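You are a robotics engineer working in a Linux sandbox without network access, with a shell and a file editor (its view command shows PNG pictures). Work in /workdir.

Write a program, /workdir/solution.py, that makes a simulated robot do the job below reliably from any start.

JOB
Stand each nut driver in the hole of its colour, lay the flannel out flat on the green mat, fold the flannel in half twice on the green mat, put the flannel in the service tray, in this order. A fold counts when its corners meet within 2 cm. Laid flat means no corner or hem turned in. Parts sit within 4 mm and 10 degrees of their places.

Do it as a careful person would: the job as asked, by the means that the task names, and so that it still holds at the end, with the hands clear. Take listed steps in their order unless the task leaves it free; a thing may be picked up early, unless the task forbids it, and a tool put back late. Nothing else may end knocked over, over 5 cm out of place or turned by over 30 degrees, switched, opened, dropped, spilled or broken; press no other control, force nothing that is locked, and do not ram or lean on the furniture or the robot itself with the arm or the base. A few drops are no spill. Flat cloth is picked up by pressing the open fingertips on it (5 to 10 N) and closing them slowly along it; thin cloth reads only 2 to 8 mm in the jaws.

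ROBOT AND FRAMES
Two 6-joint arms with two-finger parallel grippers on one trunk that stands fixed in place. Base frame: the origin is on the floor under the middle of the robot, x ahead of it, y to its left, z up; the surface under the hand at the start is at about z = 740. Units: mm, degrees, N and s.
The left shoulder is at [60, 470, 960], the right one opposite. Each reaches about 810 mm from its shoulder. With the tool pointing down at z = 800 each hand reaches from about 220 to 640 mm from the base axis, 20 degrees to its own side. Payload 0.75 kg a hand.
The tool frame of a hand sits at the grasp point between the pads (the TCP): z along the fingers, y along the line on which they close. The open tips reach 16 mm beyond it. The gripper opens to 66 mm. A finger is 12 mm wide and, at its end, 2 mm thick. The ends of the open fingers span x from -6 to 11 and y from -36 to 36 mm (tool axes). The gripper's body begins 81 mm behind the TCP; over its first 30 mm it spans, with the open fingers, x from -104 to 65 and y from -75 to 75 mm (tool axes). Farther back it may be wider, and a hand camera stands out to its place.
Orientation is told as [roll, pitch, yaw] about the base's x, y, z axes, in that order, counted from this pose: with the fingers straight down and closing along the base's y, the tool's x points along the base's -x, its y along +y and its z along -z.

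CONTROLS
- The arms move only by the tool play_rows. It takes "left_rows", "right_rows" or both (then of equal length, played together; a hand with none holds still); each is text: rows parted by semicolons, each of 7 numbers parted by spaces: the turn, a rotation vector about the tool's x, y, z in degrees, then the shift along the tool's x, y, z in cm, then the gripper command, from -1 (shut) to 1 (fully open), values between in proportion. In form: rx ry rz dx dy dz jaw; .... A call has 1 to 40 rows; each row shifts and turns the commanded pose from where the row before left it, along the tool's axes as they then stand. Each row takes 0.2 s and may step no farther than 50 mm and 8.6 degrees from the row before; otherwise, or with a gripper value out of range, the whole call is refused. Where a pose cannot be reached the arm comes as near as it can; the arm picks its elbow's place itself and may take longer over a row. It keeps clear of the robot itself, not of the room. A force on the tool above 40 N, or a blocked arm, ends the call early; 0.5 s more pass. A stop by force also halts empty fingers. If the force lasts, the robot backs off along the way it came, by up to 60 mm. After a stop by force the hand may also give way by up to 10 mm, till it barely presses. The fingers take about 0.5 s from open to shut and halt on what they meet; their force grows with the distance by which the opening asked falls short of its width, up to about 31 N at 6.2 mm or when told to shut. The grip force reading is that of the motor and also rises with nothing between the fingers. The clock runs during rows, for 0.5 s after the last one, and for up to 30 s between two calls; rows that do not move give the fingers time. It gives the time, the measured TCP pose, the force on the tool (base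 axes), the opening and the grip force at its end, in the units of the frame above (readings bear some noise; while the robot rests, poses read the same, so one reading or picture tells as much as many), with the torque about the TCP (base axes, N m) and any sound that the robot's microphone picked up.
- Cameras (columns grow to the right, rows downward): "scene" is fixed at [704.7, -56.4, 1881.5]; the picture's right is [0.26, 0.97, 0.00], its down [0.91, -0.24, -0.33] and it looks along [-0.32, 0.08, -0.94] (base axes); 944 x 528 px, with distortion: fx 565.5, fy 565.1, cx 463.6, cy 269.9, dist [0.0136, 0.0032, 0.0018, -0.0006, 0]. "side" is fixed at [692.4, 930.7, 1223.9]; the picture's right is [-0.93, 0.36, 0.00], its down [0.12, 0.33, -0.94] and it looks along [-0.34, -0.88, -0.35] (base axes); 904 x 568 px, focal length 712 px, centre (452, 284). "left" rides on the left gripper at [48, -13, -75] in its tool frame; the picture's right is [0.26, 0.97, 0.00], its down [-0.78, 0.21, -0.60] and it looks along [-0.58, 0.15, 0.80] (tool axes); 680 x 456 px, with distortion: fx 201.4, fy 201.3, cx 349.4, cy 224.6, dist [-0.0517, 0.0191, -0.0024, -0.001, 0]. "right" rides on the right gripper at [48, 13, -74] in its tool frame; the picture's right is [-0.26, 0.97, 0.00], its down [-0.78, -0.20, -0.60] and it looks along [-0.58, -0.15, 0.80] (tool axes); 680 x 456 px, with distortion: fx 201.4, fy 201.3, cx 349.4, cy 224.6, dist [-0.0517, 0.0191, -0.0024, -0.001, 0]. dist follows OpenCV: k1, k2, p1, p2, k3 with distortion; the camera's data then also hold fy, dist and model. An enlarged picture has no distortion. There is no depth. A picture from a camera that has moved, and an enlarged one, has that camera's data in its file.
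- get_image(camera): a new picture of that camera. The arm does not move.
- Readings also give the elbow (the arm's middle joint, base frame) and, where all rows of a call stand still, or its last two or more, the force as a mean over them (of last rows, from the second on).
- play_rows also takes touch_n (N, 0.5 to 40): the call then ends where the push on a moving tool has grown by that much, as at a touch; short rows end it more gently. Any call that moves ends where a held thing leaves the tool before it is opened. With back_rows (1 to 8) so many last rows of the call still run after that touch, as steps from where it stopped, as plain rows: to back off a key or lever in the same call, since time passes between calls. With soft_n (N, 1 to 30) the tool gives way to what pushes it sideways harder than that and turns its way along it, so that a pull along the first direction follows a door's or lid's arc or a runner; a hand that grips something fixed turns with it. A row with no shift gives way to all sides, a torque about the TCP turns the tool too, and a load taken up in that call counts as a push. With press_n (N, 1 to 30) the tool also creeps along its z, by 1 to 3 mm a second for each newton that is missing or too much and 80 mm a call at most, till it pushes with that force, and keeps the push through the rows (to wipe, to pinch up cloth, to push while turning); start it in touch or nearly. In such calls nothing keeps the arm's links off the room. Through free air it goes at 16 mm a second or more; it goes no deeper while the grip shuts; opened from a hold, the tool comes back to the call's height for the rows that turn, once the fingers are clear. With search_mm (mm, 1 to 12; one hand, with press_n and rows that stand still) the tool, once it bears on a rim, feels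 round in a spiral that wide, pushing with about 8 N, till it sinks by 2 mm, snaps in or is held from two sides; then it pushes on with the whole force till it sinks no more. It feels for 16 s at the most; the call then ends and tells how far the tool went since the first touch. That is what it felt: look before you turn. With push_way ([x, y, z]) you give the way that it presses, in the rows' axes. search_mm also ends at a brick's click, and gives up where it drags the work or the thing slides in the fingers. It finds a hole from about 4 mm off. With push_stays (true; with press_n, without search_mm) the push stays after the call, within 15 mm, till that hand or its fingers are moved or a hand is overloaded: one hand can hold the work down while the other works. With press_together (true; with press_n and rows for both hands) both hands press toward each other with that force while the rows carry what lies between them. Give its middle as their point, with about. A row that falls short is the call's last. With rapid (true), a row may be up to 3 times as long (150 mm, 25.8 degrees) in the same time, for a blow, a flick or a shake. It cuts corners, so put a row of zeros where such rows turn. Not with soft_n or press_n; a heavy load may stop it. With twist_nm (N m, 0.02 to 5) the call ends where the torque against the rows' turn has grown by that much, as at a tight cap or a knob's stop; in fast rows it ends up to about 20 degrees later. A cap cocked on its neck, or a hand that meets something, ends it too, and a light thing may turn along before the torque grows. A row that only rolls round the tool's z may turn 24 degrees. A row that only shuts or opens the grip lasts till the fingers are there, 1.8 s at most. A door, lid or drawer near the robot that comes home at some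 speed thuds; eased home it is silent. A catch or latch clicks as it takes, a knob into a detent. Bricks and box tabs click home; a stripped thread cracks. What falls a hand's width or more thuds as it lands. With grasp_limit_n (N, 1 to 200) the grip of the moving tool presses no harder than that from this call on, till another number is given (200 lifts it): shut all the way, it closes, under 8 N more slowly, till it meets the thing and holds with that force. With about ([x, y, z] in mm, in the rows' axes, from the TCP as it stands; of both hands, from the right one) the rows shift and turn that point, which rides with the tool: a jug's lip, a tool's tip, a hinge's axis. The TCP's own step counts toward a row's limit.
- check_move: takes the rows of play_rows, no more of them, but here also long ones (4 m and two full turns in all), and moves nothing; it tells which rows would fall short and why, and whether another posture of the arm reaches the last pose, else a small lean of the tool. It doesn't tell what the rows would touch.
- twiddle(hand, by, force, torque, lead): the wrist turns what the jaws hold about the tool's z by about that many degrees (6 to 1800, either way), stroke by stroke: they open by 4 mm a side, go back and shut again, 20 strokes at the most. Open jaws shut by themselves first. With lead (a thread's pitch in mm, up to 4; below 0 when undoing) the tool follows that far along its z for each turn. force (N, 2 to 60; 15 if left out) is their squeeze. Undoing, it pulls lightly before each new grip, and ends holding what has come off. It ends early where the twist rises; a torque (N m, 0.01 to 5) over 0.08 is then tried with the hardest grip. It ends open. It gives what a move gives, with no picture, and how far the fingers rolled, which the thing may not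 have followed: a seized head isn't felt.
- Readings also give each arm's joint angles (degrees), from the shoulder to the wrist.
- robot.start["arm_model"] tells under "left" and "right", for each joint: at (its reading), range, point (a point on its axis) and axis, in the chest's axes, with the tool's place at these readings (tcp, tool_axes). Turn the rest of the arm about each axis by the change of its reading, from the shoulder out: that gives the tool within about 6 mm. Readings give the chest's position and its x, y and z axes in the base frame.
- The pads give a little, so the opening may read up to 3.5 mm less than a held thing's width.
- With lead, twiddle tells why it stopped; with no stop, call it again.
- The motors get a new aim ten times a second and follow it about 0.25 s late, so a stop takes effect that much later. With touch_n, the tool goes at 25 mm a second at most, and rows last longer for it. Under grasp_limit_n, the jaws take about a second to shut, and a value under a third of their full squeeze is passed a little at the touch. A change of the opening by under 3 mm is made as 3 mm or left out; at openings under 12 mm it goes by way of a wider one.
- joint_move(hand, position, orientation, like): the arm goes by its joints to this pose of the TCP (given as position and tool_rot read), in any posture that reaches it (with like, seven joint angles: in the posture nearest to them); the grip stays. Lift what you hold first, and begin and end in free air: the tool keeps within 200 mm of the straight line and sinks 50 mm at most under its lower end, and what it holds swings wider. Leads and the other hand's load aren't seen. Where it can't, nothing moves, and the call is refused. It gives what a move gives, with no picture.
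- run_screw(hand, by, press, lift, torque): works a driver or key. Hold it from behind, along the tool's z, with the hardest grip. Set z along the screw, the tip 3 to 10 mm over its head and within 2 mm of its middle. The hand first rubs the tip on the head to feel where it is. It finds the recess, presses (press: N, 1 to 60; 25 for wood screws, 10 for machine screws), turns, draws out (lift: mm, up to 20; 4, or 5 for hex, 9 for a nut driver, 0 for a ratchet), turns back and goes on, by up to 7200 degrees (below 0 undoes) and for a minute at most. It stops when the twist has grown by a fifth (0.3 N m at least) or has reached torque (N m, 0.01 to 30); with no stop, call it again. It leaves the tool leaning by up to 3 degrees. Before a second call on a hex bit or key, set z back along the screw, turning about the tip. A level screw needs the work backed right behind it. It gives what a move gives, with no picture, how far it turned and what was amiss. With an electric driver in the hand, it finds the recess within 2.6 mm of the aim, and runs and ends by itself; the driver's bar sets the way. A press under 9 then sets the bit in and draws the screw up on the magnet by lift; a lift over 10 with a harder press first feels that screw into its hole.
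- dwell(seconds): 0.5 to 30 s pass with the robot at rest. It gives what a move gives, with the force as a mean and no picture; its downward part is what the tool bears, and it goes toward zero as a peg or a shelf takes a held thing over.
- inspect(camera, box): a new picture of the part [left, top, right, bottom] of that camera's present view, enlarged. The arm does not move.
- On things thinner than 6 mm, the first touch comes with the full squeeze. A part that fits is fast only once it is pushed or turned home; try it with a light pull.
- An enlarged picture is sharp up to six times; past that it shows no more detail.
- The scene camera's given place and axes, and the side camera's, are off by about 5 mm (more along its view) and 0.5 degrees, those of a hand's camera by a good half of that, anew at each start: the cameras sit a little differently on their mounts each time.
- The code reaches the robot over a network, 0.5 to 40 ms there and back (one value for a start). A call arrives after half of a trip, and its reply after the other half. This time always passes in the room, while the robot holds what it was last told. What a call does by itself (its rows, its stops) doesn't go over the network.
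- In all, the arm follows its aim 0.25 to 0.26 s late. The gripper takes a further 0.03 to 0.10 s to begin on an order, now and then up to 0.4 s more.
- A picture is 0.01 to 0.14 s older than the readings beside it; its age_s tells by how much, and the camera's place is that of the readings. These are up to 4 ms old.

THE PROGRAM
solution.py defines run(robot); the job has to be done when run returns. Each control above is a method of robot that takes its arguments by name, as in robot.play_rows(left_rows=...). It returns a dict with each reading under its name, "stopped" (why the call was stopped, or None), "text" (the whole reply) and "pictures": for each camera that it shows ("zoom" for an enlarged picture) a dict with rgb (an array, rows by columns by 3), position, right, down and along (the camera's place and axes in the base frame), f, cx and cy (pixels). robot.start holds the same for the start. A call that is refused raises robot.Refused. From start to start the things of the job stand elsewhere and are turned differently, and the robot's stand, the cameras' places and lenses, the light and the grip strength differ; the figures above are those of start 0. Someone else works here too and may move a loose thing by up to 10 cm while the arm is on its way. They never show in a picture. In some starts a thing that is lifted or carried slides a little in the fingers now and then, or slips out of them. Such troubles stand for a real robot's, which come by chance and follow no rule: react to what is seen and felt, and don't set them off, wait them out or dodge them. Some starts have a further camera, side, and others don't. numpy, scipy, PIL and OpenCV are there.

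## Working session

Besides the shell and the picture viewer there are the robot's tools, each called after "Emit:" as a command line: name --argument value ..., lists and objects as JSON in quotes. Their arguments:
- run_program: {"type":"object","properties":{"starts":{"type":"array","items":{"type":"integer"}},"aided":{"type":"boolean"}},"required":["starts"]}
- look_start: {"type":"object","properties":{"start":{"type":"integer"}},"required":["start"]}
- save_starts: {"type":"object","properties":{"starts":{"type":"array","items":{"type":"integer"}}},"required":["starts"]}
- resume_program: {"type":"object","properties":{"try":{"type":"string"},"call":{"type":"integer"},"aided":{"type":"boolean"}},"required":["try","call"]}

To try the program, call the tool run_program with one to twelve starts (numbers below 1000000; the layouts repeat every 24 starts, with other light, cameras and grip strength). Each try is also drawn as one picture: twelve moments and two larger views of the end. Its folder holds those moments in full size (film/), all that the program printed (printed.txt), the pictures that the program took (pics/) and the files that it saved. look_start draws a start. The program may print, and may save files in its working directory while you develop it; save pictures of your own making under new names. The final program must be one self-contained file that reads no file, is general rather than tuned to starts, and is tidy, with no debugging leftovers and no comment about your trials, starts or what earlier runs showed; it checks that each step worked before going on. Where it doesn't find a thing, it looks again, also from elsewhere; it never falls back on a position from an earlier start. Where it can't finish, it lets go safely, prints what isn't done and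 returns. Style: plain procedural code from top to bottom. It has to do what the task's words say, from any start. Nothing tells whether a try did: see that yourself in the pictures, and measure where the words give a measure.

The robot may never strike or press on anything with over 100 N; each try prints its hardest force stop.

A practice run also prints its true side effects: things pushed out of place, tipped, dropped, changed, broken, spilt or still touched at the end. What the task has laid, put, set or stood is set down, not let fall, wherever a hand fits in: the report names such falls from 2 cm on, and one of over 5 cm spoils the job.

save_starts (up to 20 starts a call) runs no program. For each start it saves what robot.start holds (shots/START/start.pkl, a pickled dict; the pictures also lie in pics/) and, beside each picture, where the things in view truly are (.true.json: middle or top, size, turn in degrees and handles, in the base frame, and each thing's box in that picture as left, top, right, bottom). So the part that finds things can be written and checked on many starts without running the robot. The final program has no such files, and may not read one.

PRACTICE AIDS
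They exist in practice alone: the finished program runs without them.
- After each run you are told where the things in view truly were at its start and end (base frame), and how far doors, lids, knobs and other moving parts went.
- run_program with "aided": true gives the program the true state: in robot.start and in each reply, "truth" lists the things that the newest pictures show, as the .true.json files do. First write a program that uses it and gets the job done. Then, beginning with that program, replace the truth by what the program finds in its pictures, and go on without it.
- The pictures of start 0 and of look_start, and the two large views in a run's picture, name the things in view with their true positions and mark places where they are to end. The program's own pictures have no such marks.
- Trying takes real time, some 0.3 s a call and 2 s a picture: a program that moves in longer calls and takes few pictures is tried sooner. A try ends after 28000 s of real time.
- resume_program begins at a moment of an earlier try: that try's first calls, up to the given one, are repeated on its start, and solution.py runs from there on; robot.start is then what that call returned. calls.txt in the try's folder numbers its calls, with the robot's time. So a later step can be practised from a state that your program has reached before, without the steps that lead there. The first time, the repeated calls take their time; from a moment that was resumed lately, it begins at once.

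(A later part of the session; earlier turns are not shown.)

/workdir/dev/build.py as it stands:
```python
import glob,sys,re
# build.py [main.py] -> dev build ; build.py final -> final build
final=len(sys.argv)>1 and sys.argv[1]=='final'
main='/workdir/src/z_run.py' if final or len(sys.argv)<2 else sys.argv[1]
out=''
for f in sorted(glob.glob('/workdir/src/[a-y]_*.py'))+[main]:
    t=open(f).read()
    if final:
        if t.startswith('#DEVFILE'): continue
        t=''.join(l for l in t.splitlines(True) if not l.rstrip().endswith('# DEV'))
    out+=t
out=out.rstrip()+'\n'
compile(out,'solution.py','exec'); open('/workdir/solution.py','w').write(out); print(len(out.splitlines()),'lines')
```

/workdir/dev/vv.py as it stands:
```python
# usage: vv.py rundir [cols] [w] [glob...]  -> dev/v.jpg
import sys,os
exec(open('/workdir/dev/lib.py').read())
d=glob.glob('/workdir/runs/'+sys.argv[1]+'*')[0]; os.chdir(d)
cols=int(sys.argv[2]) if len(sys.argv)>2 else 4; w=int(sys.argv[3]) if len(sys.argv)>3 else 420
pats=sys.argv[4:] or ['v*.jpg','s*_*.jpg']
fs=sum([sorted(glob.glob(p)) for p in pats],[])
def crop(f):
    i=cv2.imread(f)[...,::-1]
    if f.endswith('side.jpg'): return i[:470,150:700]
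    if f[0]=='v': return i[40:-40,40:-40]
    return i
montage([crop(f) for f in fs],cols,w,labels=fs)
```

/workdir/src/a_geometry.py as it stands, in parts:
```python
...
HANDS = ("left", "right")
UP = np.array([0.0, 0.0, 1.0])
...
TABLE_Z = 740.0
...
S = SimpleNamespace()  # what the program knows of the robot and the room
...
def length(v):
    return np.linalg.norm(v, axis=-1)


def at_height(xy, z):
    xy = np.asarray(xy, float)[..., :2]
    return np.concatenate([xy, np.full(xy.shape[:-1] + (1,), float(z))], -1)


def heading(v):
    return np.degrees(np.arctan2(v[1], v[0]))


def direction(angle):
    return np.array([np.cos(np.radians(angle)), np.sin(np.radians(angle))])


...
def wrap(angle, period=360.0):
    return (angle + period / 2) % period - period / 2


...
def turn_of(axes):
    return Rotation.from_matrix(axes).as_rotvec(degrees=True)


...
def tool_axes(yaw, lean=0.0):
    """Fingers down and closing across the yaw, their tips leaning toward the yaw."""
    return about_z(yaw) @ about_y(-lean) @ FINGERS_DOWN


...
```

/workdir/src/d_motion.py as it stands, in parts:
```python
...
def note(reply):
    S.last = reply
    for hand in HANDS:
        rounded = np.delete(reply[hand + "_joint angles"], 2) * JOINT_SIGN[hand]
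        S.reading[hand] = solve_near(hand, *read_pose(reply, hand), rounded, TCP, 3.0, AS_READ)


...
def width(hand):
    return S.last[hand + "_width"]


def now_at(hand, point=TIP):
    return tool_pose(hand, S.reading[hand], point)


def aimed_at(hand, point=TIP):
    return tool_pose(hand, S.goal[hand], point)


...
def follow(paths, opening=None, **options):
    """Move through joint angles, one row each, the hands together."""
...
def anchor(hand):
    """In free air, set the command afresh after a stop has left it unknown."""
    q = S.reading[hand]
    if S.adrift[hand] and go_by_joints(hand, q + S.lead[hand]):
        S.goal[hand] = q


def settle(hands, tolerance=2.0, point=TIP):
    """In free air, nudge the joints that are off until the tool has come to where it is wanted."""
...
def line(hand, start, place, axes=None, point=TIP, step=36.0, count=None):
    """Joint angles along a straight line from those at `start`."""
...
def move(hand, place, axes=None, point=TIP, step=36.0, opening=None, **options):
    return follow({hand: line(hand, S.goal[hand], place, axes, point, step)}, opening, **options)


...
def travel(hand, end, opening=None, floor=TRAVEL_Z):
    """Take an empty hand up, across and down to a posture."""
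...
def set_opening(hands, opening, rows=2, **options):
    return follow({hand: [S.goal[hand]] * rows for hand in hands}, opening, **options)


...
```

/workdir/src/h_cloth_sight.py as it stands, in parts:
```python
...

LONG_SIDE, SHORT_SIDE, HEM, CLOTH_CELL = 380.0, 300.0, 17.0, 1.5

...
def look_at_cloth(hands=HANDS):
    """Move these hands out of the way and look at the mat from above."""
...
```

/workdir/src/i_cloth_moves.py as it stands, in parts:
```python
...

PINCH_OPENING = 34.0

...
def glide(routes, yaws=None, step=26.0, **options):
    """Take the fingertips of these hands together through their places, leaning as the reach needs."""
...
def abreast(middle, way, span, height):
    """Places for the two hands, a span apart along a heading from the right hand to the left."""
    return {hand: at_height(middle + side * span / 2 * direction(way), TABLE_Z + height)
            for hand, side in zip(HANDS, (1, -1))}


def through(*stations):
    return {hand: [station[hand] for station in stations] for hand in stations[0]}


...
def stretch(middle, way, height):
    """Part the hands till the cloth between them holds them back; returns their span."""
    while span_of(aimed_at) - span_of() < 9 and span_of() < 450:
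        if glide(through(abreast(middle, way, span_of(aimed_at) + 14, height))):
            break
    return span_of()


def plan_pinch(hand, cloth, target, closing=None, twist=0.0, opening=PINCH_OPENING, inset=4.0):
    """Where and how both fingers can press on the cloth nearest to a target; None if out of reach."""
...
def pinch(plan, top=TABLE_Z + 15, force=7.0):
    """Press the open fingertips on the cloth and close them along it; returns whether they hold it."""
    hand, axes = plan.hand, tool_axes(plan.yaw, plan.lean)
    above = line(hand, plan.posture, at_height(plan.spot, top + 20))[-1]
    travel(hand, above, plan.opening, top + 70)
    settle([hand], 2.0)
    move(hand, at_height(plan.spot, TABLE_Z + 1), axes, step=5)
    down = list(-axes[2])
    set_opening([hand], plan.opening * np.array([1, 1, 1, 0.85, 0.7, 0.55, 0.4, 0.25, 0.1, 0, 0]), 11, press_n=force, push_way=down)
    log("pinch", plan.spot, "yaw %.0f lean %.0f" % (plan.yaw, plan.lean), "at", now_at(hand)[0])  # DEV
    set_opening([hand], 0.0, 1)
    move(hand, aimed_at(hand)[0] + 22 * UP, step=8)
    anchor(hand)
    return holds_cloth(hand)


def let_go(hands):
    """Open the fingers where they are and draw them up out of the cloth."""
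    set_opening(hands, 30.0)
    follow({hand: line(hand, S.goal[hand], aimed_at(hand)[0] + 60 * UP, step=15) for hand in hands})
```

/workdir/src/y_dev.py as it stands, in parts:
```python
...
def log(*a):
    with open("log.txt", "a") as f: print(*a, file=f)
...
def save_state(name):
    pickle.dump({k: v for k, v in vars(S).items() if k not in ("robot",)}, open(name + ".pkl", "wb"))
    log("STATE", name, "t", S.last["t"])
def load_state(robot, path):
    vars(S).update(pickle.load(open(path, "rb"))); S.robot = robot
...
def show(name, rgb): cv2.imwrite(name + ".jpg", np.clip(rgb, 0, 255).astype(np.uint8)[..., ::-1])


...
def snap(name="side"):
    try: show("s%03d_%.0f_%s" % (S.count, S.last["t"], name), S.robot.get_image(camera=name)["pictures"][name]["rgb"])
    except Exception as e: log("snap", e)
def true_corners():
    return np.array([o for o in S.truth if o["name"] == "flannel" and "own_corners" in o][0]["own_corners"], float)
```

View /workdir/dev/v.jpg

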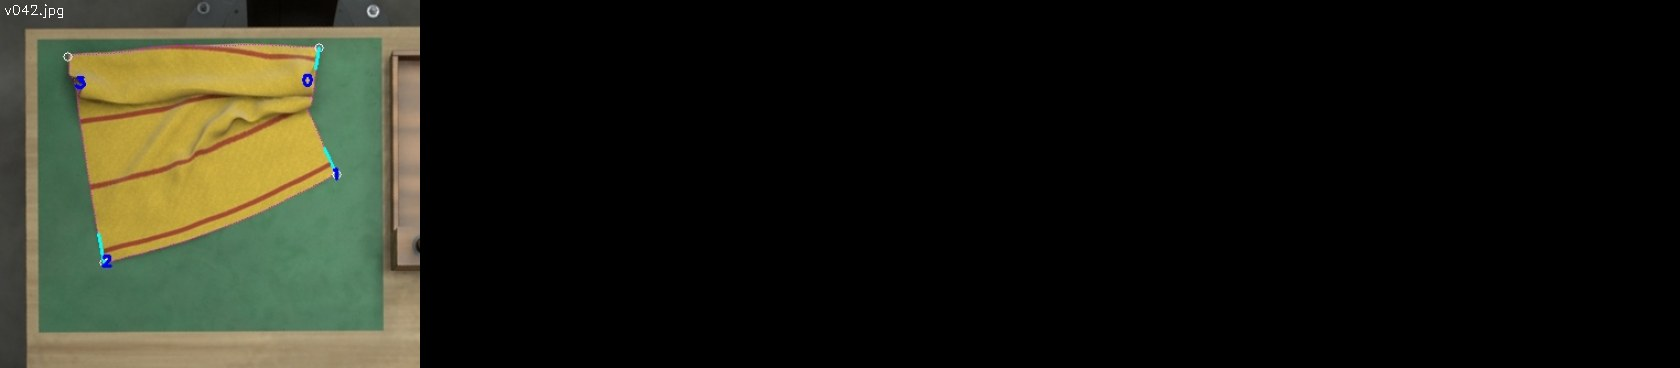

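```bash
cd /workdir && cut -c1-170 runs/016*/log.txt | sed -n 6,40p; sed -n 244,256p runs/016*/calls.txt
```

```text
cloth share 0.70 [(267, -323, 97, 0.26), (547, -272, 96, 1.0), (428, 44, 106, 1.0), (255, 19, 94, 0.72)]
[  85  396.9] n21  | l [413.7  21.5 777.4] e[ 0.2 -2.   2.4] q[-53  57  49   1  72  10] F[ 2 -1  3] w26.7 g0 
[  86  397.7] n1  | l [412.7  24.1 772.5] e[-0.8  0.6 -2.5] q[-53  57  49   2  72  11] F[-5  6  2] w26.7 g0 
[  86  398.4] n1  | l [412.9  25.5 771.6] e[-0.6  2.  -3.4] q[-52  57  49   1  72  11] F[ 0  0 -2] w26.7 g0 
[  87  399.1] n1  | l [412.8  24.8 771.8] e[-0.7  1.3 -3.2] q[-52  57  49   1  72  11] F[-3  2 -2] w26.7 g0 
[  87  400.1] n1  | l [414.   23.9 773.6] e[ 0.5  0.3 -1.4] q[-52  57  49   1  72  11] F[ 3 -6 -2] w26.7 g0 
[  89  402.0] n7  | l [414.   23.7 742.8] e[0.5 0.2 1.8] q[-52  60  49   1  69  11] F[-6  8  5] w26.7 g0 
[ 108  409.8] n11 {'press_n': 7.0} | l [416.9  19.8 742.5] e[ 3.4 -3.7  1.5] q[-52  61  48   1  69  11] F[-4  4 10] w2.3 g15 
pinch [413.5  23.5] yaw -64 lean 0 at [416.9  19.8 742.5]
[ 109  410.5] n1  | l [418.   19.3 742.6] e[ 1.2 -0.5  0.1] q[-52  60  49   1  67  11] F[ 4 -8 10] w2.3 g15 
[ 112  411.6] n3  | l [411.8  26.8 746.4] e[ -5.    7.  -18.1] q[-52  59  50   1  69  11] F[ 2 -2 -4] w2.3 g14 
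[ 114  412.3] n0 {'joints': 1} | l [412.   26.1 746.5] e[ -4.8   6.3 -18. ] q[-52  59  50   1  69  11] F[ 6 -8 -3] w2.3 g14 
[ 123  415.8] n15  | r [ 529.9 -252.6  774.9] e[-1.2  1.7 -0.1] q[23 46 71  5 64  0] F[2 0 4] w26.7 g0 
[ 125  416.5] n1  | r [ 530.3 -253.9  772.9] e[-0.8  0.5 -2.1] q[23 46 71  5 64  0] F[4 2 2] w26.7 g0 
[ 127  417.3] n1  | r [ 531.4 -254.4  775. ] e[ 0.3  0.  -0. ] q[22 46 71  5 64  0] F[-2  0 -1] w26.7 g0 
[ 131  419.2] n7  | r [ 530.4 -255.3  740.1] e[-0.8 -0.9 -0.9] q[22 49 71  5 61  0] F[-1 -1  4] w26.7 g0 
[ 146  426.9] n11 {'press_n': 7.0} | r [ 533.1 -251.8  739.6] e[ 2.   2.5 -1.4] q[23 49 71  5 60  0] F[-4 -1 10] w0.0 g3 
pinch [ 531.1 -254.4] yaw 22 lean 0 at [ 533.1 -251.8  739.6]
[ 147  427.7] n1  | r [ 533.4 -251.6  739.5] e[ 0.3  0.2 -0.1] q[23 49 71  5 59  0] F[ 4  2 10] w0.0 g2 
[ 151  429.4] n3  | r [ 528.9 -254.2  751.6] e[ -4.2  -2.4 -10. ] q[23 48 72  5 61  0] F[-2  0 -1] w0.0 g0 stopped in row 3 (right hand): the held thing left the tool; th
      TEXT right joints allow a turn about the tool's z of: [170.0, -170.0] stopped in row 3 (right hand): the held thing left the tool; the commanded pose is now the mea
[ 152  430.1] n0 {'joints': 1} | r [ 529.  -254.3  752. ] e[ 0.  -0.1  0.5] q[22 48 72  5 61  0] F[-6 -2  0] w0.0 g0 
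244 385.1 s inspect
245 386.2 s play_rows
246 387.7 s play_rows
247 392.0 s play_rows
248 392.0 s inspect
249 396.9 s play_rows
250 397.7 s play_rows
251 398.4 s play_rows
252 399.1 s play_rows
253 400.1 s play_rows
254 402.0 s play_rows
255 409.8 s play_rows
256 410.5 s play_rows
```

```bash
cd /workdir && python3 - <<'E'
p='src/i_cloth_moves.py'; s=open(p).read()
s=s.replace("""plan.opening * np.array([1, 1, 1, 0.85, 0.7, 0.55, 0.4, 0.25, 0.1, 0, 0]), 11, press_n""","""plan.opening * np.array([1, 1, 0.75, 0.5, 0.25, 0]), 6, press_n""")
s=s.replace("""    set_opening([hand], 0.0, 1)
""","")
s=s.replace("""at", now_at(hand)[0])  # DEV""","""at", now_at(hand)[0], "w", width(hand), "g", S.last[hand + "_grasp_force"])  # DEV""")
open(p,'w').write(s)
E
cat > dev/c6.py <<'E'
def nearest(cloth, k): return min(cloth.corners, key=lambda c: length(c.place - true_corners()[k, :2]))
def hs(name):
    im = S.robot.get_image(camera="right")["pictures"]["right"]["rgb"]; show("h%03d_%s" % (S.count, name), im[130:400, 200:500])
def run(robot):
    load_state(robot, "/workdir/runs/015_start0/short.pkl"); note(robot.start)
    let_go(["left"]); cloth = look_at_cloth()
    for opening, inset, turn in ((28, 7, 90), (28, 7, 45), (28, 7, -45), (36, 5, 90), (22, 6, 90), (22, 6, 45)):
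        c = nearest(cloth, 2)
        plan = plan_pinch("right", cloth, c.place, closing=c.inward + turn, opening=opening, inset=inset)
        log("TEST", opening, inset, turn, "from corner", length(plan.spot - c.place), "rel", wrap(plan.yaw + 90 - c.inward, 180))
        log(pinch(plan)); move("right", at_height(plan.spot + 20 * direction(c.inward), 790)); hs("up")
        log("w", width("right"))
        move("right", at_height(plan.spot - 3 * direction(c.inward), 746), step=10); let_go(["right"]); hs("off")
        cloth = look_at_cloth()
E
python3 dev/build.py dev/c6.py
```

```text
1535 lines
```

Emit:
resume_program --try "runs/015_start0" --call 244 --aided true

```text
start 0: the program ran to its end; ended at 521 s after 90 calls; force stops 0; side effects: none; picture: runs/017_start0/film.png
truly, at the start (base frame, mm): service tray middle [413.0, 282.0, 769.0], turned -90.0 degrees; red nut driver middle [393.0, 213.0, 756.0], turned -90.0 degrees; orange nut driver middle [393.0, 397.0, 756.0], turned -90.0 degrees; yellow nut driver middle [393.0, 167.0, 756.0], turned -90.0 degrees; green nut driver middle [393.0, 305.0, 756.0], turned -90.0 degrees; blue nut driver middle [394.0, 351.0, 756.0], turned -90.0 degrees; black nut driver middle [393.0, 259.0, 756.0], turned -90.0 degrees; flannel middle [411.0, -124.0, 763.0], its own corners [[483.0, -144.0, 743.0], [396.0, -236.0, 744.0], [305.0, -163.0, 741.0], [476.0, -35.0, 741.0]], 19% lying open; green mat top [440.0, -128.0, 740.0], turned -90.0 degrees; service tray top [392.0, 282.0, 746.0], turned -90.0 degrees
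truly, at the end (base frame, mm): service tray middle [413.0, 282.0, 769.0], turned -90.0 degrees; red nut driver middle [533.0, 411.0, 813.0], turned 95.0 degrees; orange nut driver middle [532.0, 360.0, 813.0], turned 89.0 degrees; yellow nut driver middle [533.0, 307.0, 813.0], turned 91.0 degrees; green nut driver middle [533.0, 255.0, 813.0], turned 90.0 degrees; blue nut driver middle [533.0, 203.0, 813.0], turned 91.0 degrees; black nut driver middle [534.0, 152.0, 813.0], turned 91.0 degrees; flannel middle [377.0, -160.0, 747.0], its own corners [[321.0, -12.0, 743.0], [467.0, 5.0, 741.0], [553.0, -261.0, 744.0], [335.0, -317.0, 750.0]], 54% lying open; green mat top [440.0, -128.0, 740.0], turned -90.0 degrees; service tray top [392.0, 282.0, 746.0], turned -90.0 degrees; folded blue work t-shirt middle [463.0, 621.0, 769.0], turned -89.0 degrees; folded blue work t-shirt middle [480.0, 626.0, 749.0], turned -91.0 degrees
```

```bash
cd /workdir && python3 dev/vv.py 017 6 280 'h*up.jpg' 'h*off.jpg' 'v04[3-9]*'; cut -c1-200 runs/017*/log.txt | grep -v "^\[.*[0-9] $" | grep -v "pic c\|TRUTH\|cloth sh"
```

```text
TEST 28 7 90 from corner 32.2490309931942 rel -87.58484627732079
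pinch [ 519.1 -256.4] yaw -30 lean 0 at [ 520.1 -256.3  739.8] w 0.0 g 22.4
False
w 0.0
TEST 28 7 45 from corner 27.202941017470888 rel 46.63396867202016
pinch [ 521.1 -264.8] yaw 105 lean 0 at [ 521.6 -263.9  739.7] w 2.3 g 31.1
True
w 2.0
TEST 28 7 -45 from corner 26.90724809414742 rel -40.11760219466768
pinch [ 535.  -253.2] yaw 22 lean 0 at [ 535.6 -252.2  740.1] w 8.6 g 26.3
True
w 2.0
TEST 36 5 90 from corner 36.05551275463989 rel -89.52821870303016
pinch [ 523.1 -253.6] yaw 1 lean 0 at [ 523.2 -249.6  740.2] w 8.2 g 24.5
True
w 3.3
TEST 22 6 90 from corner 28.284271247461902 rel 89.74911667637738
pinch [ 529.  -255.6] yaw -7 lean 0 at [ 530.5 -252.3  740.3] w 8.2 g 16.3
True
w 2.3
TEST 22 6 45 from corner 26.68332812825267 rel 46.05494503029507
pinch [ 533.2 -256.9] yaw -36 lean 0 at [ 535.2 -255.1  740.4] w 4.0 g 7.7
True
w 2.6
```

View /workdir/dev/v.jpg

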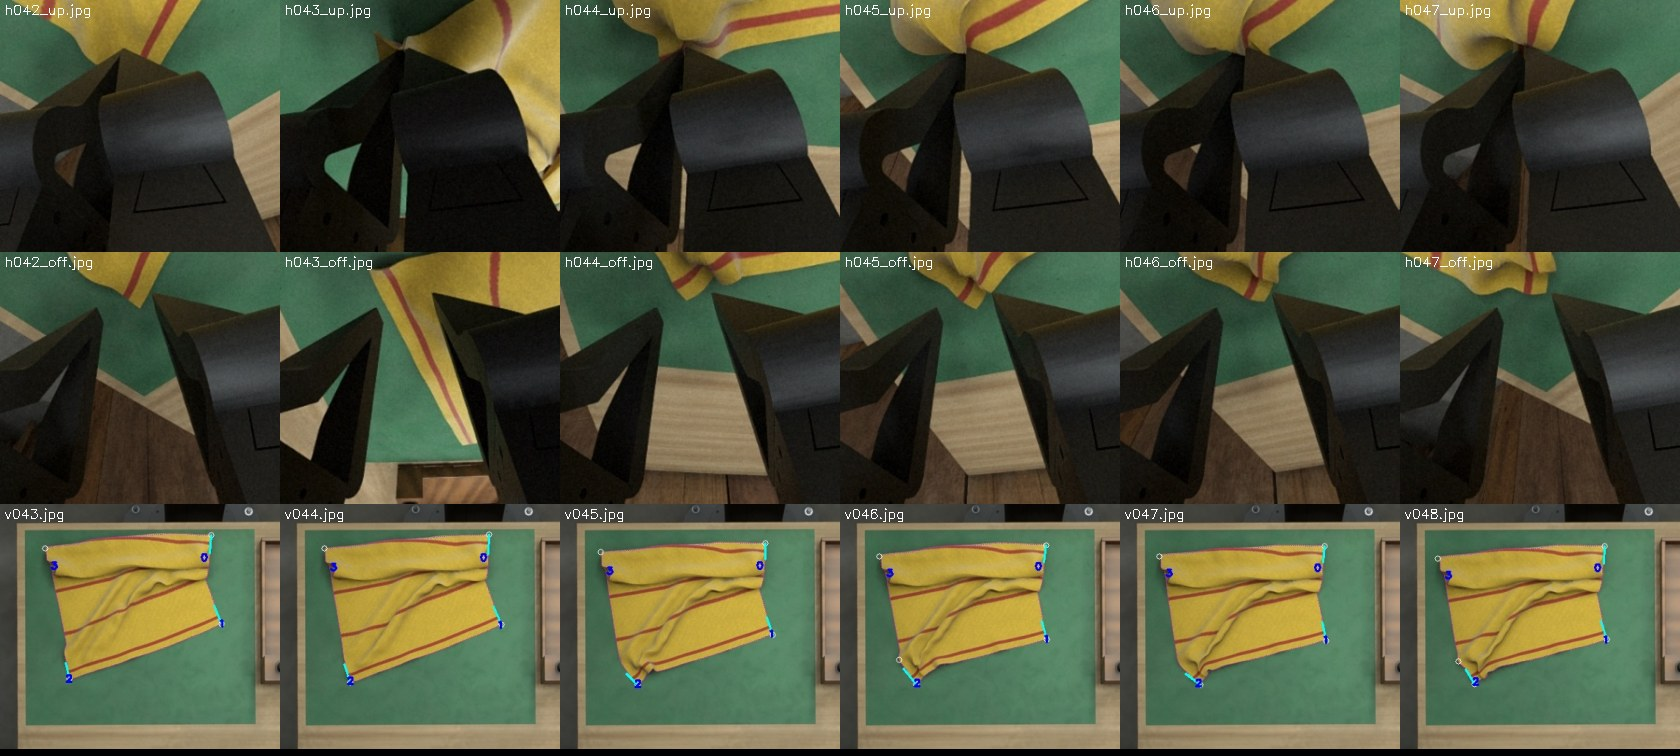

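```bash
cd /workdir && python3 - <<'E'
p='src/i_cloth_moves.py'; s=open(p).read()
s=s.replace("PINCH_OPENING = 34.0","PINCH_OPENING = 38.0")
s=s.replace("""plan.opening * np.array([1, 1, 0.75, 0.5, 0.25, 0]), 6, press_n""","""plan.opening * np.array([1, 1, 0.8, 0.6, 0.4, 0.2, 0, 0]), 8, press_n""")
s+='''

def smooth_out(hands, opening=PINCH_OPENING + 6):
    """Press the held pleats on the mat and open the fingers along the cloth, then draw them up."""
    follow({hand: line(hand, S.goal[hand], at_height(aimed_at(hand)[0], TABLE_Z - 2), step=5) for hand in hands})
    set_opening(hands, opening * np.array([0.33, 0.66, 1, 1]), 4)
    follow({hand: line(hand, S.goal[hand], aimed_at(hand)[0] + 60 * UP, step=15) for hand in hands})
'''
open(p,'w').write(s)
E
cat > dev/c5.py <<'E'
def nearest(cloth, k): return min(cloth.corners, key=lambda c: length(c.place - true_corners()[k, :2]))
def lift(): return {h: aimed_at(h)[0] + 130 * UP for h in HANDS}
def both(cloth, ks):
    cs = dict(zip(HANDS, [nearest(cloth, k) for k in ks])); plans = {}
    way = heading(cs["left"].place - cs["right"].place)
    for h, k in zip(HANDS, ks):
        for attempt in range(3):
            plans[h] = plan_pinch(h, cloth, nearest(cloth, k).place, closing=way + 90)
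            if pinch(plans[h]): break
            cloth = look_at_cloth([h])
    return {h: plans[h].yaw + 90 - way for h in HANDS}
def run(robot):
    load_state(robot, "/workdir/runs/015_start0/short.pkl"); note(robot.start)
    let_go(["left"]); cloth = look_at_cloth()
    yaws = both(cloth, (1, 2))
    mid = np.array([250, -128.])
    glide(through(lift(), abreast(mid + [60, 0], 90, 270, 390)), yaws)
    span = stretch(mid + [60, 0], 90, 390) - 8; log("SPAN", span); snap()
    glide(through(*[abreast(mid + [x, 0], 90, span, h) for x, h in ((0, 370), (20, 340), (80, 310), (300, 80))]), step=18); snap()
    let_go(HANDS); cloth = look_at_cloth(); save_state("reverse")
    yaws = both(cloth, (0, 3))
    mid = np.array([630, -110.])
    glide(through(lift(), abreast(mid + [-60, 0], 90, 270, 380)), yaws)
    span = stretch(mid + [-60, 0], 90, 380) - 8; log("SPAN", span); snap(); save_state("hung")
    glide(through(*[abreast(mid + [x, 0], 90, span, h) for x, h in ((20, 370), (0, 340), (-50, 310), (-340, 25), (-360, 10))]), step=18); snap()
    save_state("down")
    smooth_out(HANDS); cloth = look_at_cloth(); save_state("flat")
E
python3 dev/build.py dev/c5.py
```

```text
1555 lines
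```

Emit:
resume_program --try "runs/015_start0" --call 244 --aided true

```text
start 0: the program ran to its end; ended at 513 s after 66 calls; force stops 0; side effects: none; picture: runs/018_start0/film.png
truly, at the start (base frame, mm): service tray middle [413.0, 282.0, 769.0], turned -90.0 degrees; red nut driver middle [393.0, 213.0, 756.0], turned -90.0 degrees; orange nut driver middle [393.0, 397.0, 756.0], turned -90.0 degrees; yellow nut driver middle [393.0, 167.0, 756.0], turned -90.0 degrees; green nut driver middle [393.0, 305.0, 756.0], turned -90.0 degrees; blue nut driver middle [394.0, 351.0, 756.0], turned -90.0 degrees; black nut driver middle [393.0, 259.0, 756.0], turned -90.0 degrees; flannel middle [411.0, -124.0, 763.0], its own corners [[483.0, -144.0, 743.0], [396.0, -236.0, 744.0], [305.0, -163.0, 741.0], [476.0, -35.0, 741.0]], 19% lying open; green mat top [440.0, -128.0, 740.0], turned -90.0 degrees; service tray top [392.0, 282.0, 746.0], turned -90.0 degrees
truly, at the end (base frame, mm): service tray middle [413.0, 282.0, 769.0], turned -90.0 degrees; red nut driver middle [533.0, 411.0, 813.0], turned 95.0 degrees; orange nut driver middle [532.0, 360.0, 813.0], turned 89.0 degrees; yellow nut driver middle [533.0, 307.0, 813.0], turned 91.0 degrees; green nut driver middle [533.0, 255.0, 813.0], turned 90.0 degrees; blue nut driver middle [533.0, 203.0, 813.0], turned 91.0 degrees; black nut driver middle [534.0, 152.0, 813.0], turned 91.0 degrees; flannel middle [426.0, -109.0, 743.0], its own corners [[272.0, 64.0, 741.0], [620.0, 53.0, 744.0], [617.0, -281.0, 742.0], [227.0, -260.0, 744.0]], 93% lying open; green mat top [440.0, -128.0, 740.0], turned -90.0 degrees; service tray top [392.0, 282.0, 746.0], turned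 -90.0 degrees; folded blue work t-shirt middle [463.0, 621.0, 769.0], turned -89.0 degrees; folded blue work t-shirt middle [480.0, 626.0, 749.0], turned -91.0 degrees
```

```bash
cd /workdir && python3 dev/vv.py 018 4 420; cut -c1-200 runs/018*/log.txt | grep -v "^\[.*[0-9] $"
```

```text
   pic c042_scenez
TRUTH [[300, 3, 743], [427, 42, 741], [546, -270, 742], [303, -306, 751]] {'top_z': 775.0, 'lies_open': 0.61}
cloth share 0.70 [(267, -323, 97, 0.26), (547, -272, 96, 1.0), (428, 44, 106, 1.0), (255, 19, 94, 0.72)]
pinch [409.5  21.5] yaw -72 lean 0 at [413.4  19.3 742.7] w 1.7 g 19.5
pinch [ 519.1 -264.4] yaw -68 lean 0 at [ 519.8 -262.9  739.7] w 6.9 g 26.2
[  61  421.7] n18  | l [ 312.5    6.7 1126.4] e[ 2.5 -0.3 -3.6] q[-63  27  38   2  95  28] F[  7 -14   8] w1.7 g20 | r [ 310.8 -262.9 1129. ] e[ 0.8  0.1 -1. ] q[ 37  -5  79   5 107 125] F[ 0  0 -5] w
[  62  422.4] n1  | l [ 311.7   14.4 1124.3] e[ 1.7  0.4 -5.7] q[-62  26  38   2  97  29] F[-6  8 -8] w1.7 g20 | r [ 309.7 -269.2 1130.5] e[-0.3  0.8  0.5] q[ 36  -6  80   5 107 124] F[5 5 4] w6.3 g24
[  65  423.8] n1  | l [ 310.6   27.4 1124.9] e[ 0.6 -0.6 -5.1] q[-62  25  40   2  98  30] F[-3  4 -6] w1.7 g20 | r [ 309.  -281.8 1129.9] e[-1.   2.2 -0.1] q[ 34  -7  81   5 107 122] F[5 5 3] w6.3 g24
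[  68  425.2] n1  | l [ 304.2   35.9 1128.3] e[-5.8 -6.1 -1.7] q[-62  26  37   1 103  30] F[ -7   6 -11] w1.7 g20 | r [ 305.  -286.5 1130.5] e[-5.  11.5  0.5] q[ 33  -9  83   6 106 120] F[ 6 12  6] w2
SPAN 314.3837374479541
[  80  431.2] n27  | l [546.6  30.9 815.8] e[-3.4  1.7 -4.2] q[-43  60  38   2  62  48] F[-15  11   0] w1.7 g21 | r [ 547.7 -282.3  820.4] e[-2.3  2.9  0.4] q[ 18  41  70   6  69 106] F[-12  -2   0] w
[  83  432.4] n2  | l [548.8  31.6 816.1] e[-1.2  2.4 -3.9] q[-43  60  38   2  62  48] F[-9  9  1] w29.7 g0 | r [ 549.  -283.4  820.1] e[-1.   1.8  0.1] q[ 18  42  69   6  70 106] F[-11  -3   0] w30.4
[  84  433.9] n5  | l [548.   32.4 868.8] e[ -2.    3.2 -11.2] q[-43  58  31   2  71  48] F[-3  2 -3] w29.7 g0 | r [ 548.6 -285.8  872.8] e[-1.4 -0.7 -7.2] q[ 18  38  65   5  78 106] F[-2 -1 -4] w30.4
   pic c043_scenez
TRUTH [[233, 42, 741], [621, 31, 743], [593, -283, 741], [240, -289, 749]] {'top_z': 773.0, 'lies_open': 0.91}
cloth share 1.06 [(240, -291, 93, 0.99), (589, -289, 82, 0.24), (623, 32, 98, 0.99), (235, 42, 100, 1.0)]
STATE reverse t 441.5
pinch [259.5  29.8] yaw -90 lean 0 at [261.4  27.6 742.8] w 0.0 g 22.5
   pic c044_scenez
TRUTH [[232, 43, 741], [612, 41, 743], [595, -279, 741], [239, -287, 750]] {'top_z': 773.0, 'lies_open': 0.91}
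cloth share 1.05 [(239, -290, 92, 0.99), (592, -282, 81, 0.0), (613, 41, 99, 1.0), (235, 42, 88, 1.0)]
pinch [259.4  29.7] yaw -90 lean 0 at [261.4  27.9 743.2] w 2.3 g 29.1
pinch [ 262.9 -278.4] yaw 90 lean 0 at [ 263.9 -277.6  739.8] w 2.3 g 31.0
[ 151  488.5] n21  | l [ 572.3   27.6 1109.7] e[  2.3   2.6 -10.3] q[-42  35  41   2  53  48] F[ 14 -14   7] w2.3 g29 | r [ 571.  -245.2 1112.6] e[ 1.  -0.2 -7.4] q[ 22  28  39   5  89 -68] F[15  6  7
[ 152  489.2] n1  | l [ 569.9   31.6 1106.2] e[ -0.1  -0.4 -13.8] q[-42  35  41   2  55  48] F[-8  8 -7] w2.3 g29 | r [ 572.  -251.8 1112.3] e[ 2.   0.2 -7.7] q[ 21  27  40   5  88 -68] F[16  7  9] w2
[ 154  490.1] n1  | l [ 571.6   38.5 1110.6] e[ 1.6 -0.5 -9.4] q[-41  34  41   2  55  48] F[ 13 -13   6] w2.3 g30 | r [ 570.6 -259.1 1116.2] e[ 0.6 -0.1 -3.8] q[ 21  28  38   5  90 -69] F[-14  -4  -9]
[ 156  490.8] n1  | l [ 568.7   44.6 1108.7] e[ -1.3  -1.4 -11.3] q[-41  34  41   2  57  49] F[-11   9  -7] w2.3 g30 | r [ 571.6 -264.6 1113.3] e[ 1.6  1.4 -6.7] q[ 20  28  39   5  90 -70] F[14  6  7]
[ 157  491.5] n1  | l [ 565.2   48.6 1113. ] e[-4.8 -4.4 -7. ] q[-41  34  38   1  61  49] F[-13  10  -9] w2.3 g30 | r [ 569.9 -267.  1113.3] e[-0.1  6.  -6.7] q[ 20  27  40   5  90 -70] F[16  8  8] w2
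SPAN 307.6071397773523
STATE hung t 491.5
STATE down t 499.0
[ 179  500.1] n3  | l [270.3  40.7 743.7] e[ 0.3 -3.1  5.7] q[-65  42  86   1  50  25] F[-2  4 10] w2.3 g29 | r [ 269.7 -261.1  740.4] e[-0.3  2.7  2.4] q[ 43  20 132   5  29 -48] F[-2 -2 12] w2.3 g31
[ 184  504.0] n5  | l [266.3  46.2 793.1] e[-3.7  2.4 -4.9] q[-65  36  86   1  57  25] F[ 0 -1 -5] w43.9 g0 | r [ 270.  -262.2  798.2] e[-0.   1.6  0.2] q[ 43   9 131   5  40 -47] F[-1 -1 -4] w43.9 g0
   pic c045_scenez
TRUTH [[272, 64, 741], [620, 53, 744], [617, -281, 742], [227, -260, 744]] {'top_z': 767.0, 'lies_open': 0.93}
cloth share 1.08 [(227, -262, 102, 0.96), (620, -282, 101, 1.0), (622, 53, 99, 1.0), (269, 62, 104, 0.29)]
STATE flat t 512.8
```

View /workdir/dev/v.jpg

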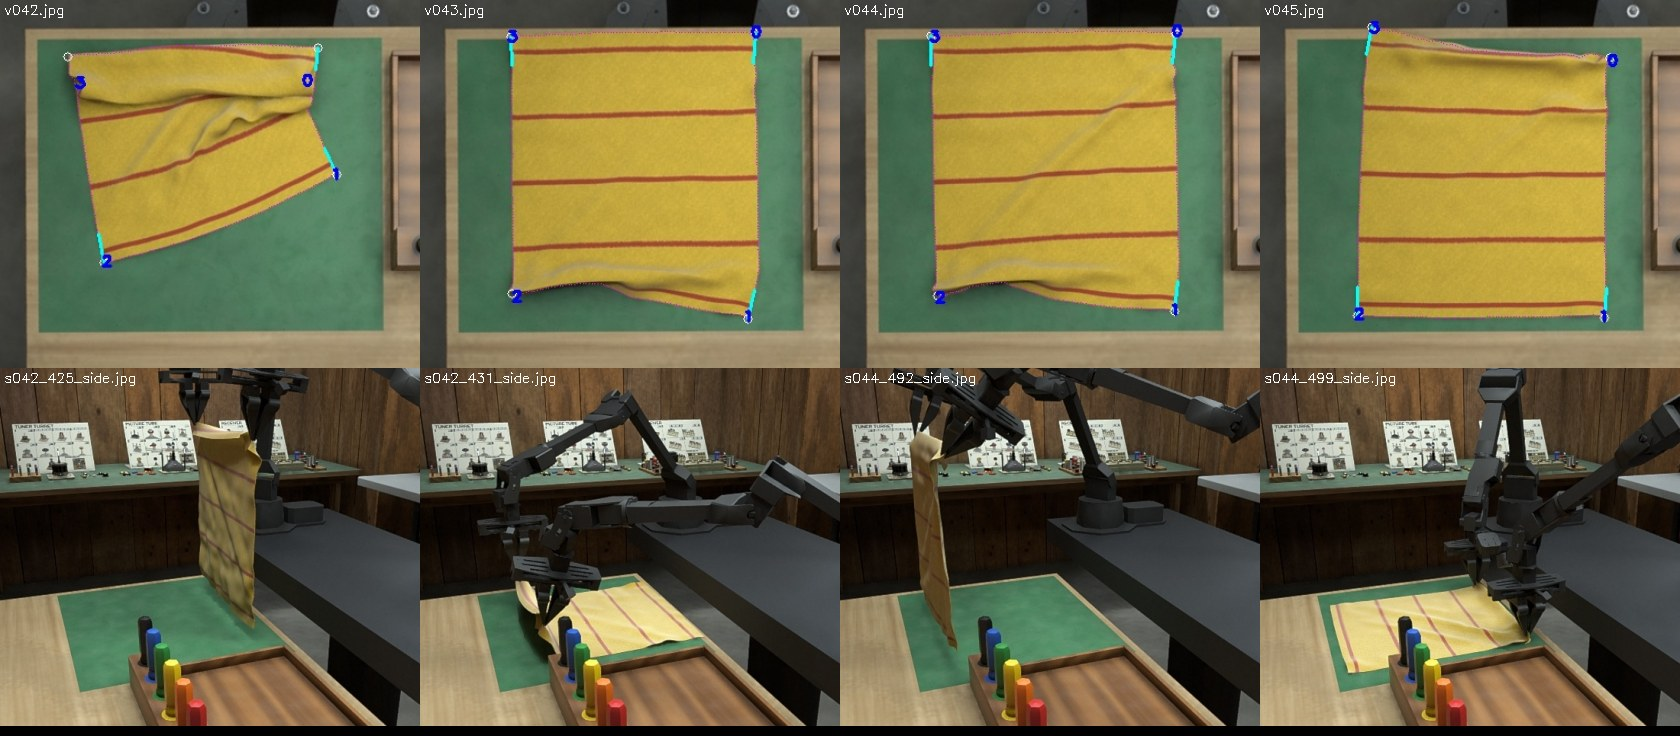

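```bash
cd /workdir && grep -n " 441.5" runs/018_start0/calls.txt
sed -i 's/LONG_SIDE, SHORT_SIDE, HEM, CLOTH_CELL = 380.0, 300.0/LONG_SIDE, SHORT_SIDE, HEM, CLOTH_CELL = 392.0, 335.0/' src/h_cloth_sight.py
cat > dev/c6.py <<'E'
def nearest(cloth, k): return min(cloth.corners, key=lambda c: length(c.place - true_corners()[k, :2]))
def hs(hand, name):
    im = S.robot.inspect(camera=hand, box=[250, 130, 450, 265])["pictures"]["zoom"]["rgb"]; show("h%03d_%s" % (S.count, name), im)
def run(robot):
    load_state(robot, "/workdir/runs/018_start0/reverse.pkl"); note(robot.start)
    for hand, k, closing in (("left", 0, 0), ("right", 3, 0), ("left", 0, 90), ("right", 3, 90)):
        cloth = look_at_cloth()
        plan = plan_pinch(hand, cloth, nearest(cloth, k).place, closing=closing)
        axes = tool_axes(plan.yaw, plan.lean)
        travel(hand, line(hand, plan.posture, at_height(plan.spot, 775))[-1], plan.opening, 825); settle([hand], 2.0)
        move(hand, at_height(plan.spot, TABLE_Z + 1), axes, step=5)
        log("TEST", plan.spot, plan.yaw, "tilt", turn_of(axes.T @ now_at(hand)[1]))
        for i, o in enumerate((38, 28, 18, 8, 0)):
            set_opening([hand], o, 2, press_n=7, push_way=list(-axes[2])); hs(hand, "%d" % i)
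            log("tilt", turn_of(axes.T @ now_at(hand)[1]), S.last[hand + "_moment"])
        move(hand, aimed_at(hand)[0] + 30 * UP, step=8); anchor(hand); hs(hand, "5")
        smooth_out([hand])
    cloth = look_at_cloth()
E
python3 dev/build.py dev/c6.py
```

```text
275:275 441.5 s play_rows
276:276 441.5 s inspect
1546 lines
```

Emit:
resume_program --try "runs/018_start0" --call 276 --aided true

```text
start 0: the program ran to its end; ended at 540 s after 84 calls; force stops 0; side effects: none; picture: runs/019_start0/film.png
truly, at the start (base frame, mm): service tray middle [413.0, 282.0, 769.0], turned -90.0 degrees; red nut driver middle [393.0, 213.0, 756.0], turned -90.0 degrees; orange nut driver middle [393.0, 397.0, 756.0], turned -90.0 degrees; yellow nut driver middle [393.0, 167.0, 756.0], turned -90.0 degrees; green nut driver middle [393.0, 305.0, 756.0], turned -90.0 degrees; blue nut driver middle [394.0, 351.0, 756.0], turned -90.0 degrees; black nut driver middle [393.0, 259.0, 756.0], turned -90.0 degrees; flannel middle [411.0, -124.0, 763.0], its own corners [[483.0, -144.0, 743.0], [396.0, -236.0, 744.0], [305.0, -163.0, 741.0], [476.0, -35.0, 741.0]], 19% lying open; green mat top [440.0, -128.0, 740.0], turned -90.0 degrees; service tray top [392.0, 282.0, 746.0], turned -90.0 degrees
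truly, at the end (base frame, mm): service tray middle [413.0, 282.0, 769.0], turned -90.0 degrees; red nut driver middle [533.0, 411.0, 813.0], turned 95.0 degrees; orange nut driver middle [532.0, 360.0, 813.0], turned 89.0 degrees; yellow nut driver middle [533.0, 307.0, 813.0], turned 91.0 degrees; green nut driver middle [533.0, 255.0, 813.0], turned 90.0 degrees; blue nut driver middle [533.0, 203.0, 813.0], turned 91.0 degrees; black nut driver middle [534.0, 152.0, 813.0], turned 91.0 degrees; flannel middle [397.0, -116.0, 741.0], its own corners [[204.0, 50.0, 722.0], [593.0, 47.0, 743.0], [588.0, -285.0, 741.0], [212.0, -282.0, 743.0]], 98% lying open; green mat top [440.0, -128.0, 740.0], turned -90.0 degrees; service tray top [392.0, 282.0, 746.0], turned -90.0 degrees; folded blue work t-shirt middle [463.0, 621.0, 769.0], turned -89.0 degrees; folded blue work t-shirt middle [480.0, 626.0, 749.0], turned -91.0 degrees
```

```bash
cd /workdir && python3 dev/vv.py 019 6 280 'h*.jpg' 'v*'; cut -c1-170 runs/019*/log.txt | grep  "TEST\|press_n\|tilt" | sed 's/.*press_n.: 7} |//' | paste - - | cut -c1-200 | head -30
```

```text
TEST [259.   29.3] -90.29055984974288 tilt [-0.  -0.3  0. ]	 l [259.1  26.7 743. ] e[ 0.  -2.6  2. ] q[-67  43  84   1  51  22] F[ 1 -1 10] w38.0 g0 
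tilt [-0.1 -0.5  0. ] [0.26, 0.11, -0.05]	 l [259.6  25.5 743. ] e[ 0.5 -1.2  0. ] q[-67  43  84   1  50  23] F[ 2 -4 11] w28.1 g1 
tilt [-0.1 -1.   0.2] [0.27, 0.25, 0.04]	 l [260.1  24.7 743. ] e[ 0.5 -0.8  0. ] q[-67  43  85   1  49  22] F[ 1 -5 10] w16.2 g1 
tilt [-0.4 -1.6  0.1] [0.25, 0.21, 0.14]	 l [261.3  24.5 743.4] e[ 1.2 -0.3  0.4] q[-67  42  85   1  49  23] F[0 2 2] w6.9 g0 stopped in row 2 (left hand): the held thing left th
tilt [-0.6 -2.2  0.2] [-0.07, 0.01, 0.0]	 l [262.7  21.4 743.2] e[ 1.4 -3.1 -0.2] q[-67  43  85   1  48  23] F[-1  2  4] w2.0 g24 
tilt [-0.9 -3.   0.1] [0.14, 0.02, -0.02]	TEST [ 253.2 -262.4] 86.92208434051332 tilt [-0.1 -0.1 -0.4]
 r [ 254.6 -260.4  739.7] e[ 1.3  2.  -1.3] q[ 45  19 134   5  27 -43] F[ 0 -2 15] w38.3 g0 	tilt [-0.  -0.3 -0.4] [-0.24, 0.1, -0.01]
 r [ 254.6 -259.5  739.9] e[0.1 0.9 0.2] q[ 45  19 134   6  27 -44] F[4 2 7] w26.4 g1 	tilt [ 0.  -0.6 -0.9] [-0.17, 0.06, 0.0]
 r [ 254.6 -259.   739.8] e[-0.   0.5 -0. ] q[ 45  19 134   6  27 -44] F[ 2  1 14] w17.2 g1 	tilt [ 0.1 -0.9 -1.4] [-0.26, 0.13, 0.01]
 r [ 254.7 -258.5  739.8] e[ 0.1  0.5 -0. ] q[ 45  18 135   6  26 -45] F[2 2 9] w7.9 g4 	tilt [ 0.3 -1.4 -1.8] [-0.13, 0.06, 0.11]
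 r [ 254.8 -258.4  739.7] e[ 0.   0.1 -0. ] q[ 45  18 135   7  26 -46] F[ 2  2 14] w7.9 g3 	tilt [ 0.3 -1.8 -2.3] [-0.27, 0.09, 0.03]
TEST [239.4  14.6] 4.176027537291503 tilt [ 0.2 -0.3  0.4]	 l [238.8  14.1 743.1] e[-0.6 -0.5  2.1] q[-69  43  84   2  51 -74] F[-3  7 10] w38.0 g1 
tilt [ 0.2 -0.3  0.4] [0.27, 0.15, -0.07]	 l [239.1  13.9 743.1] e[ 0.2 -0.2 -0. ] q[-69  43  84   2  51 -74] F[-3  5  9] w28.4 g1 
tilt [ 0.2 -0.4  0.5] [0.17, 0.1, 0.0]	 l [239.4  13.8 743.1] e[ 0.3 -0.1 -0. ] q[-69  43  84   2  51 -74] F[-2  4  9] w15.8 g2 
tilt [ 0.3 -0.5  0.5] [0.22, 0.13, -0.01]	 l [240.   12.1 743.1] e[ 0.6 -1.7  0.1] q[-69  43  83   2  51 -74] F[ 1 -1  8] w8.6 g0 
tilt [ 0.7 -0.6  0.6] [0.19, 0.16, -0.03]	 l [240.7  10.9 743.1] e[ 0.7 -1.3  0. ] q[-69  43  84   2  50 -74] F[ 1 -3 11] w0.0 g3 
tilt [ 1.  -0.9  0.6] [0.19, 0.16, -0.06]	TEST [ 241.8 -252.7] 45.7625260871304 tilt [-0.1 -0.  -0.2]
 r [ 241.5 -251.9  739.8] e[-0.2  0.7 -1.2] q[ 48  19 134   5  27   2] F[-3 -4 20] w38.3 g0 	tilt [-0.  -0.2 -0.1] [-0.22, 0.25, -0.01]
 r [ 241.6 -251.7  740. ] e[0.  0.2 0.2] q[ 48  19 134   4  27   2] F[4 2 5] w28.1 g0 	tilt [ 0.1 -0.3  0. ] [-0.12, 0.08, 0.0]
 r [ 242.2 -251.4  739.8] e[ 0.6  0.3 -0.2] q[ 48  19 134   4  27   3] F[-1 -2 15] w18.2 g0 	tilt [ 0.2 -0.5  0.3] [-0.06, 0.18, 0.06]
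 r [ 242.2 -251.   740. ] e[0.1 0.3 0.2] q[ 48  19 134   4  27   3] F[0 0 6] w8.2 g0 	tilt [ 0.2 -0.6  0.3] [0.0, -0.02, 0.04]
 r [ 242.3 -250.9  740. ] e[ 0.1  0.1 -0. ] q[ 48  19 134   4  27   3] F[-1 -1 11] w0.0 g4 	tilt [ 0.2 -0.6  0.3] [-0.12, 0.11, 0.09]
```

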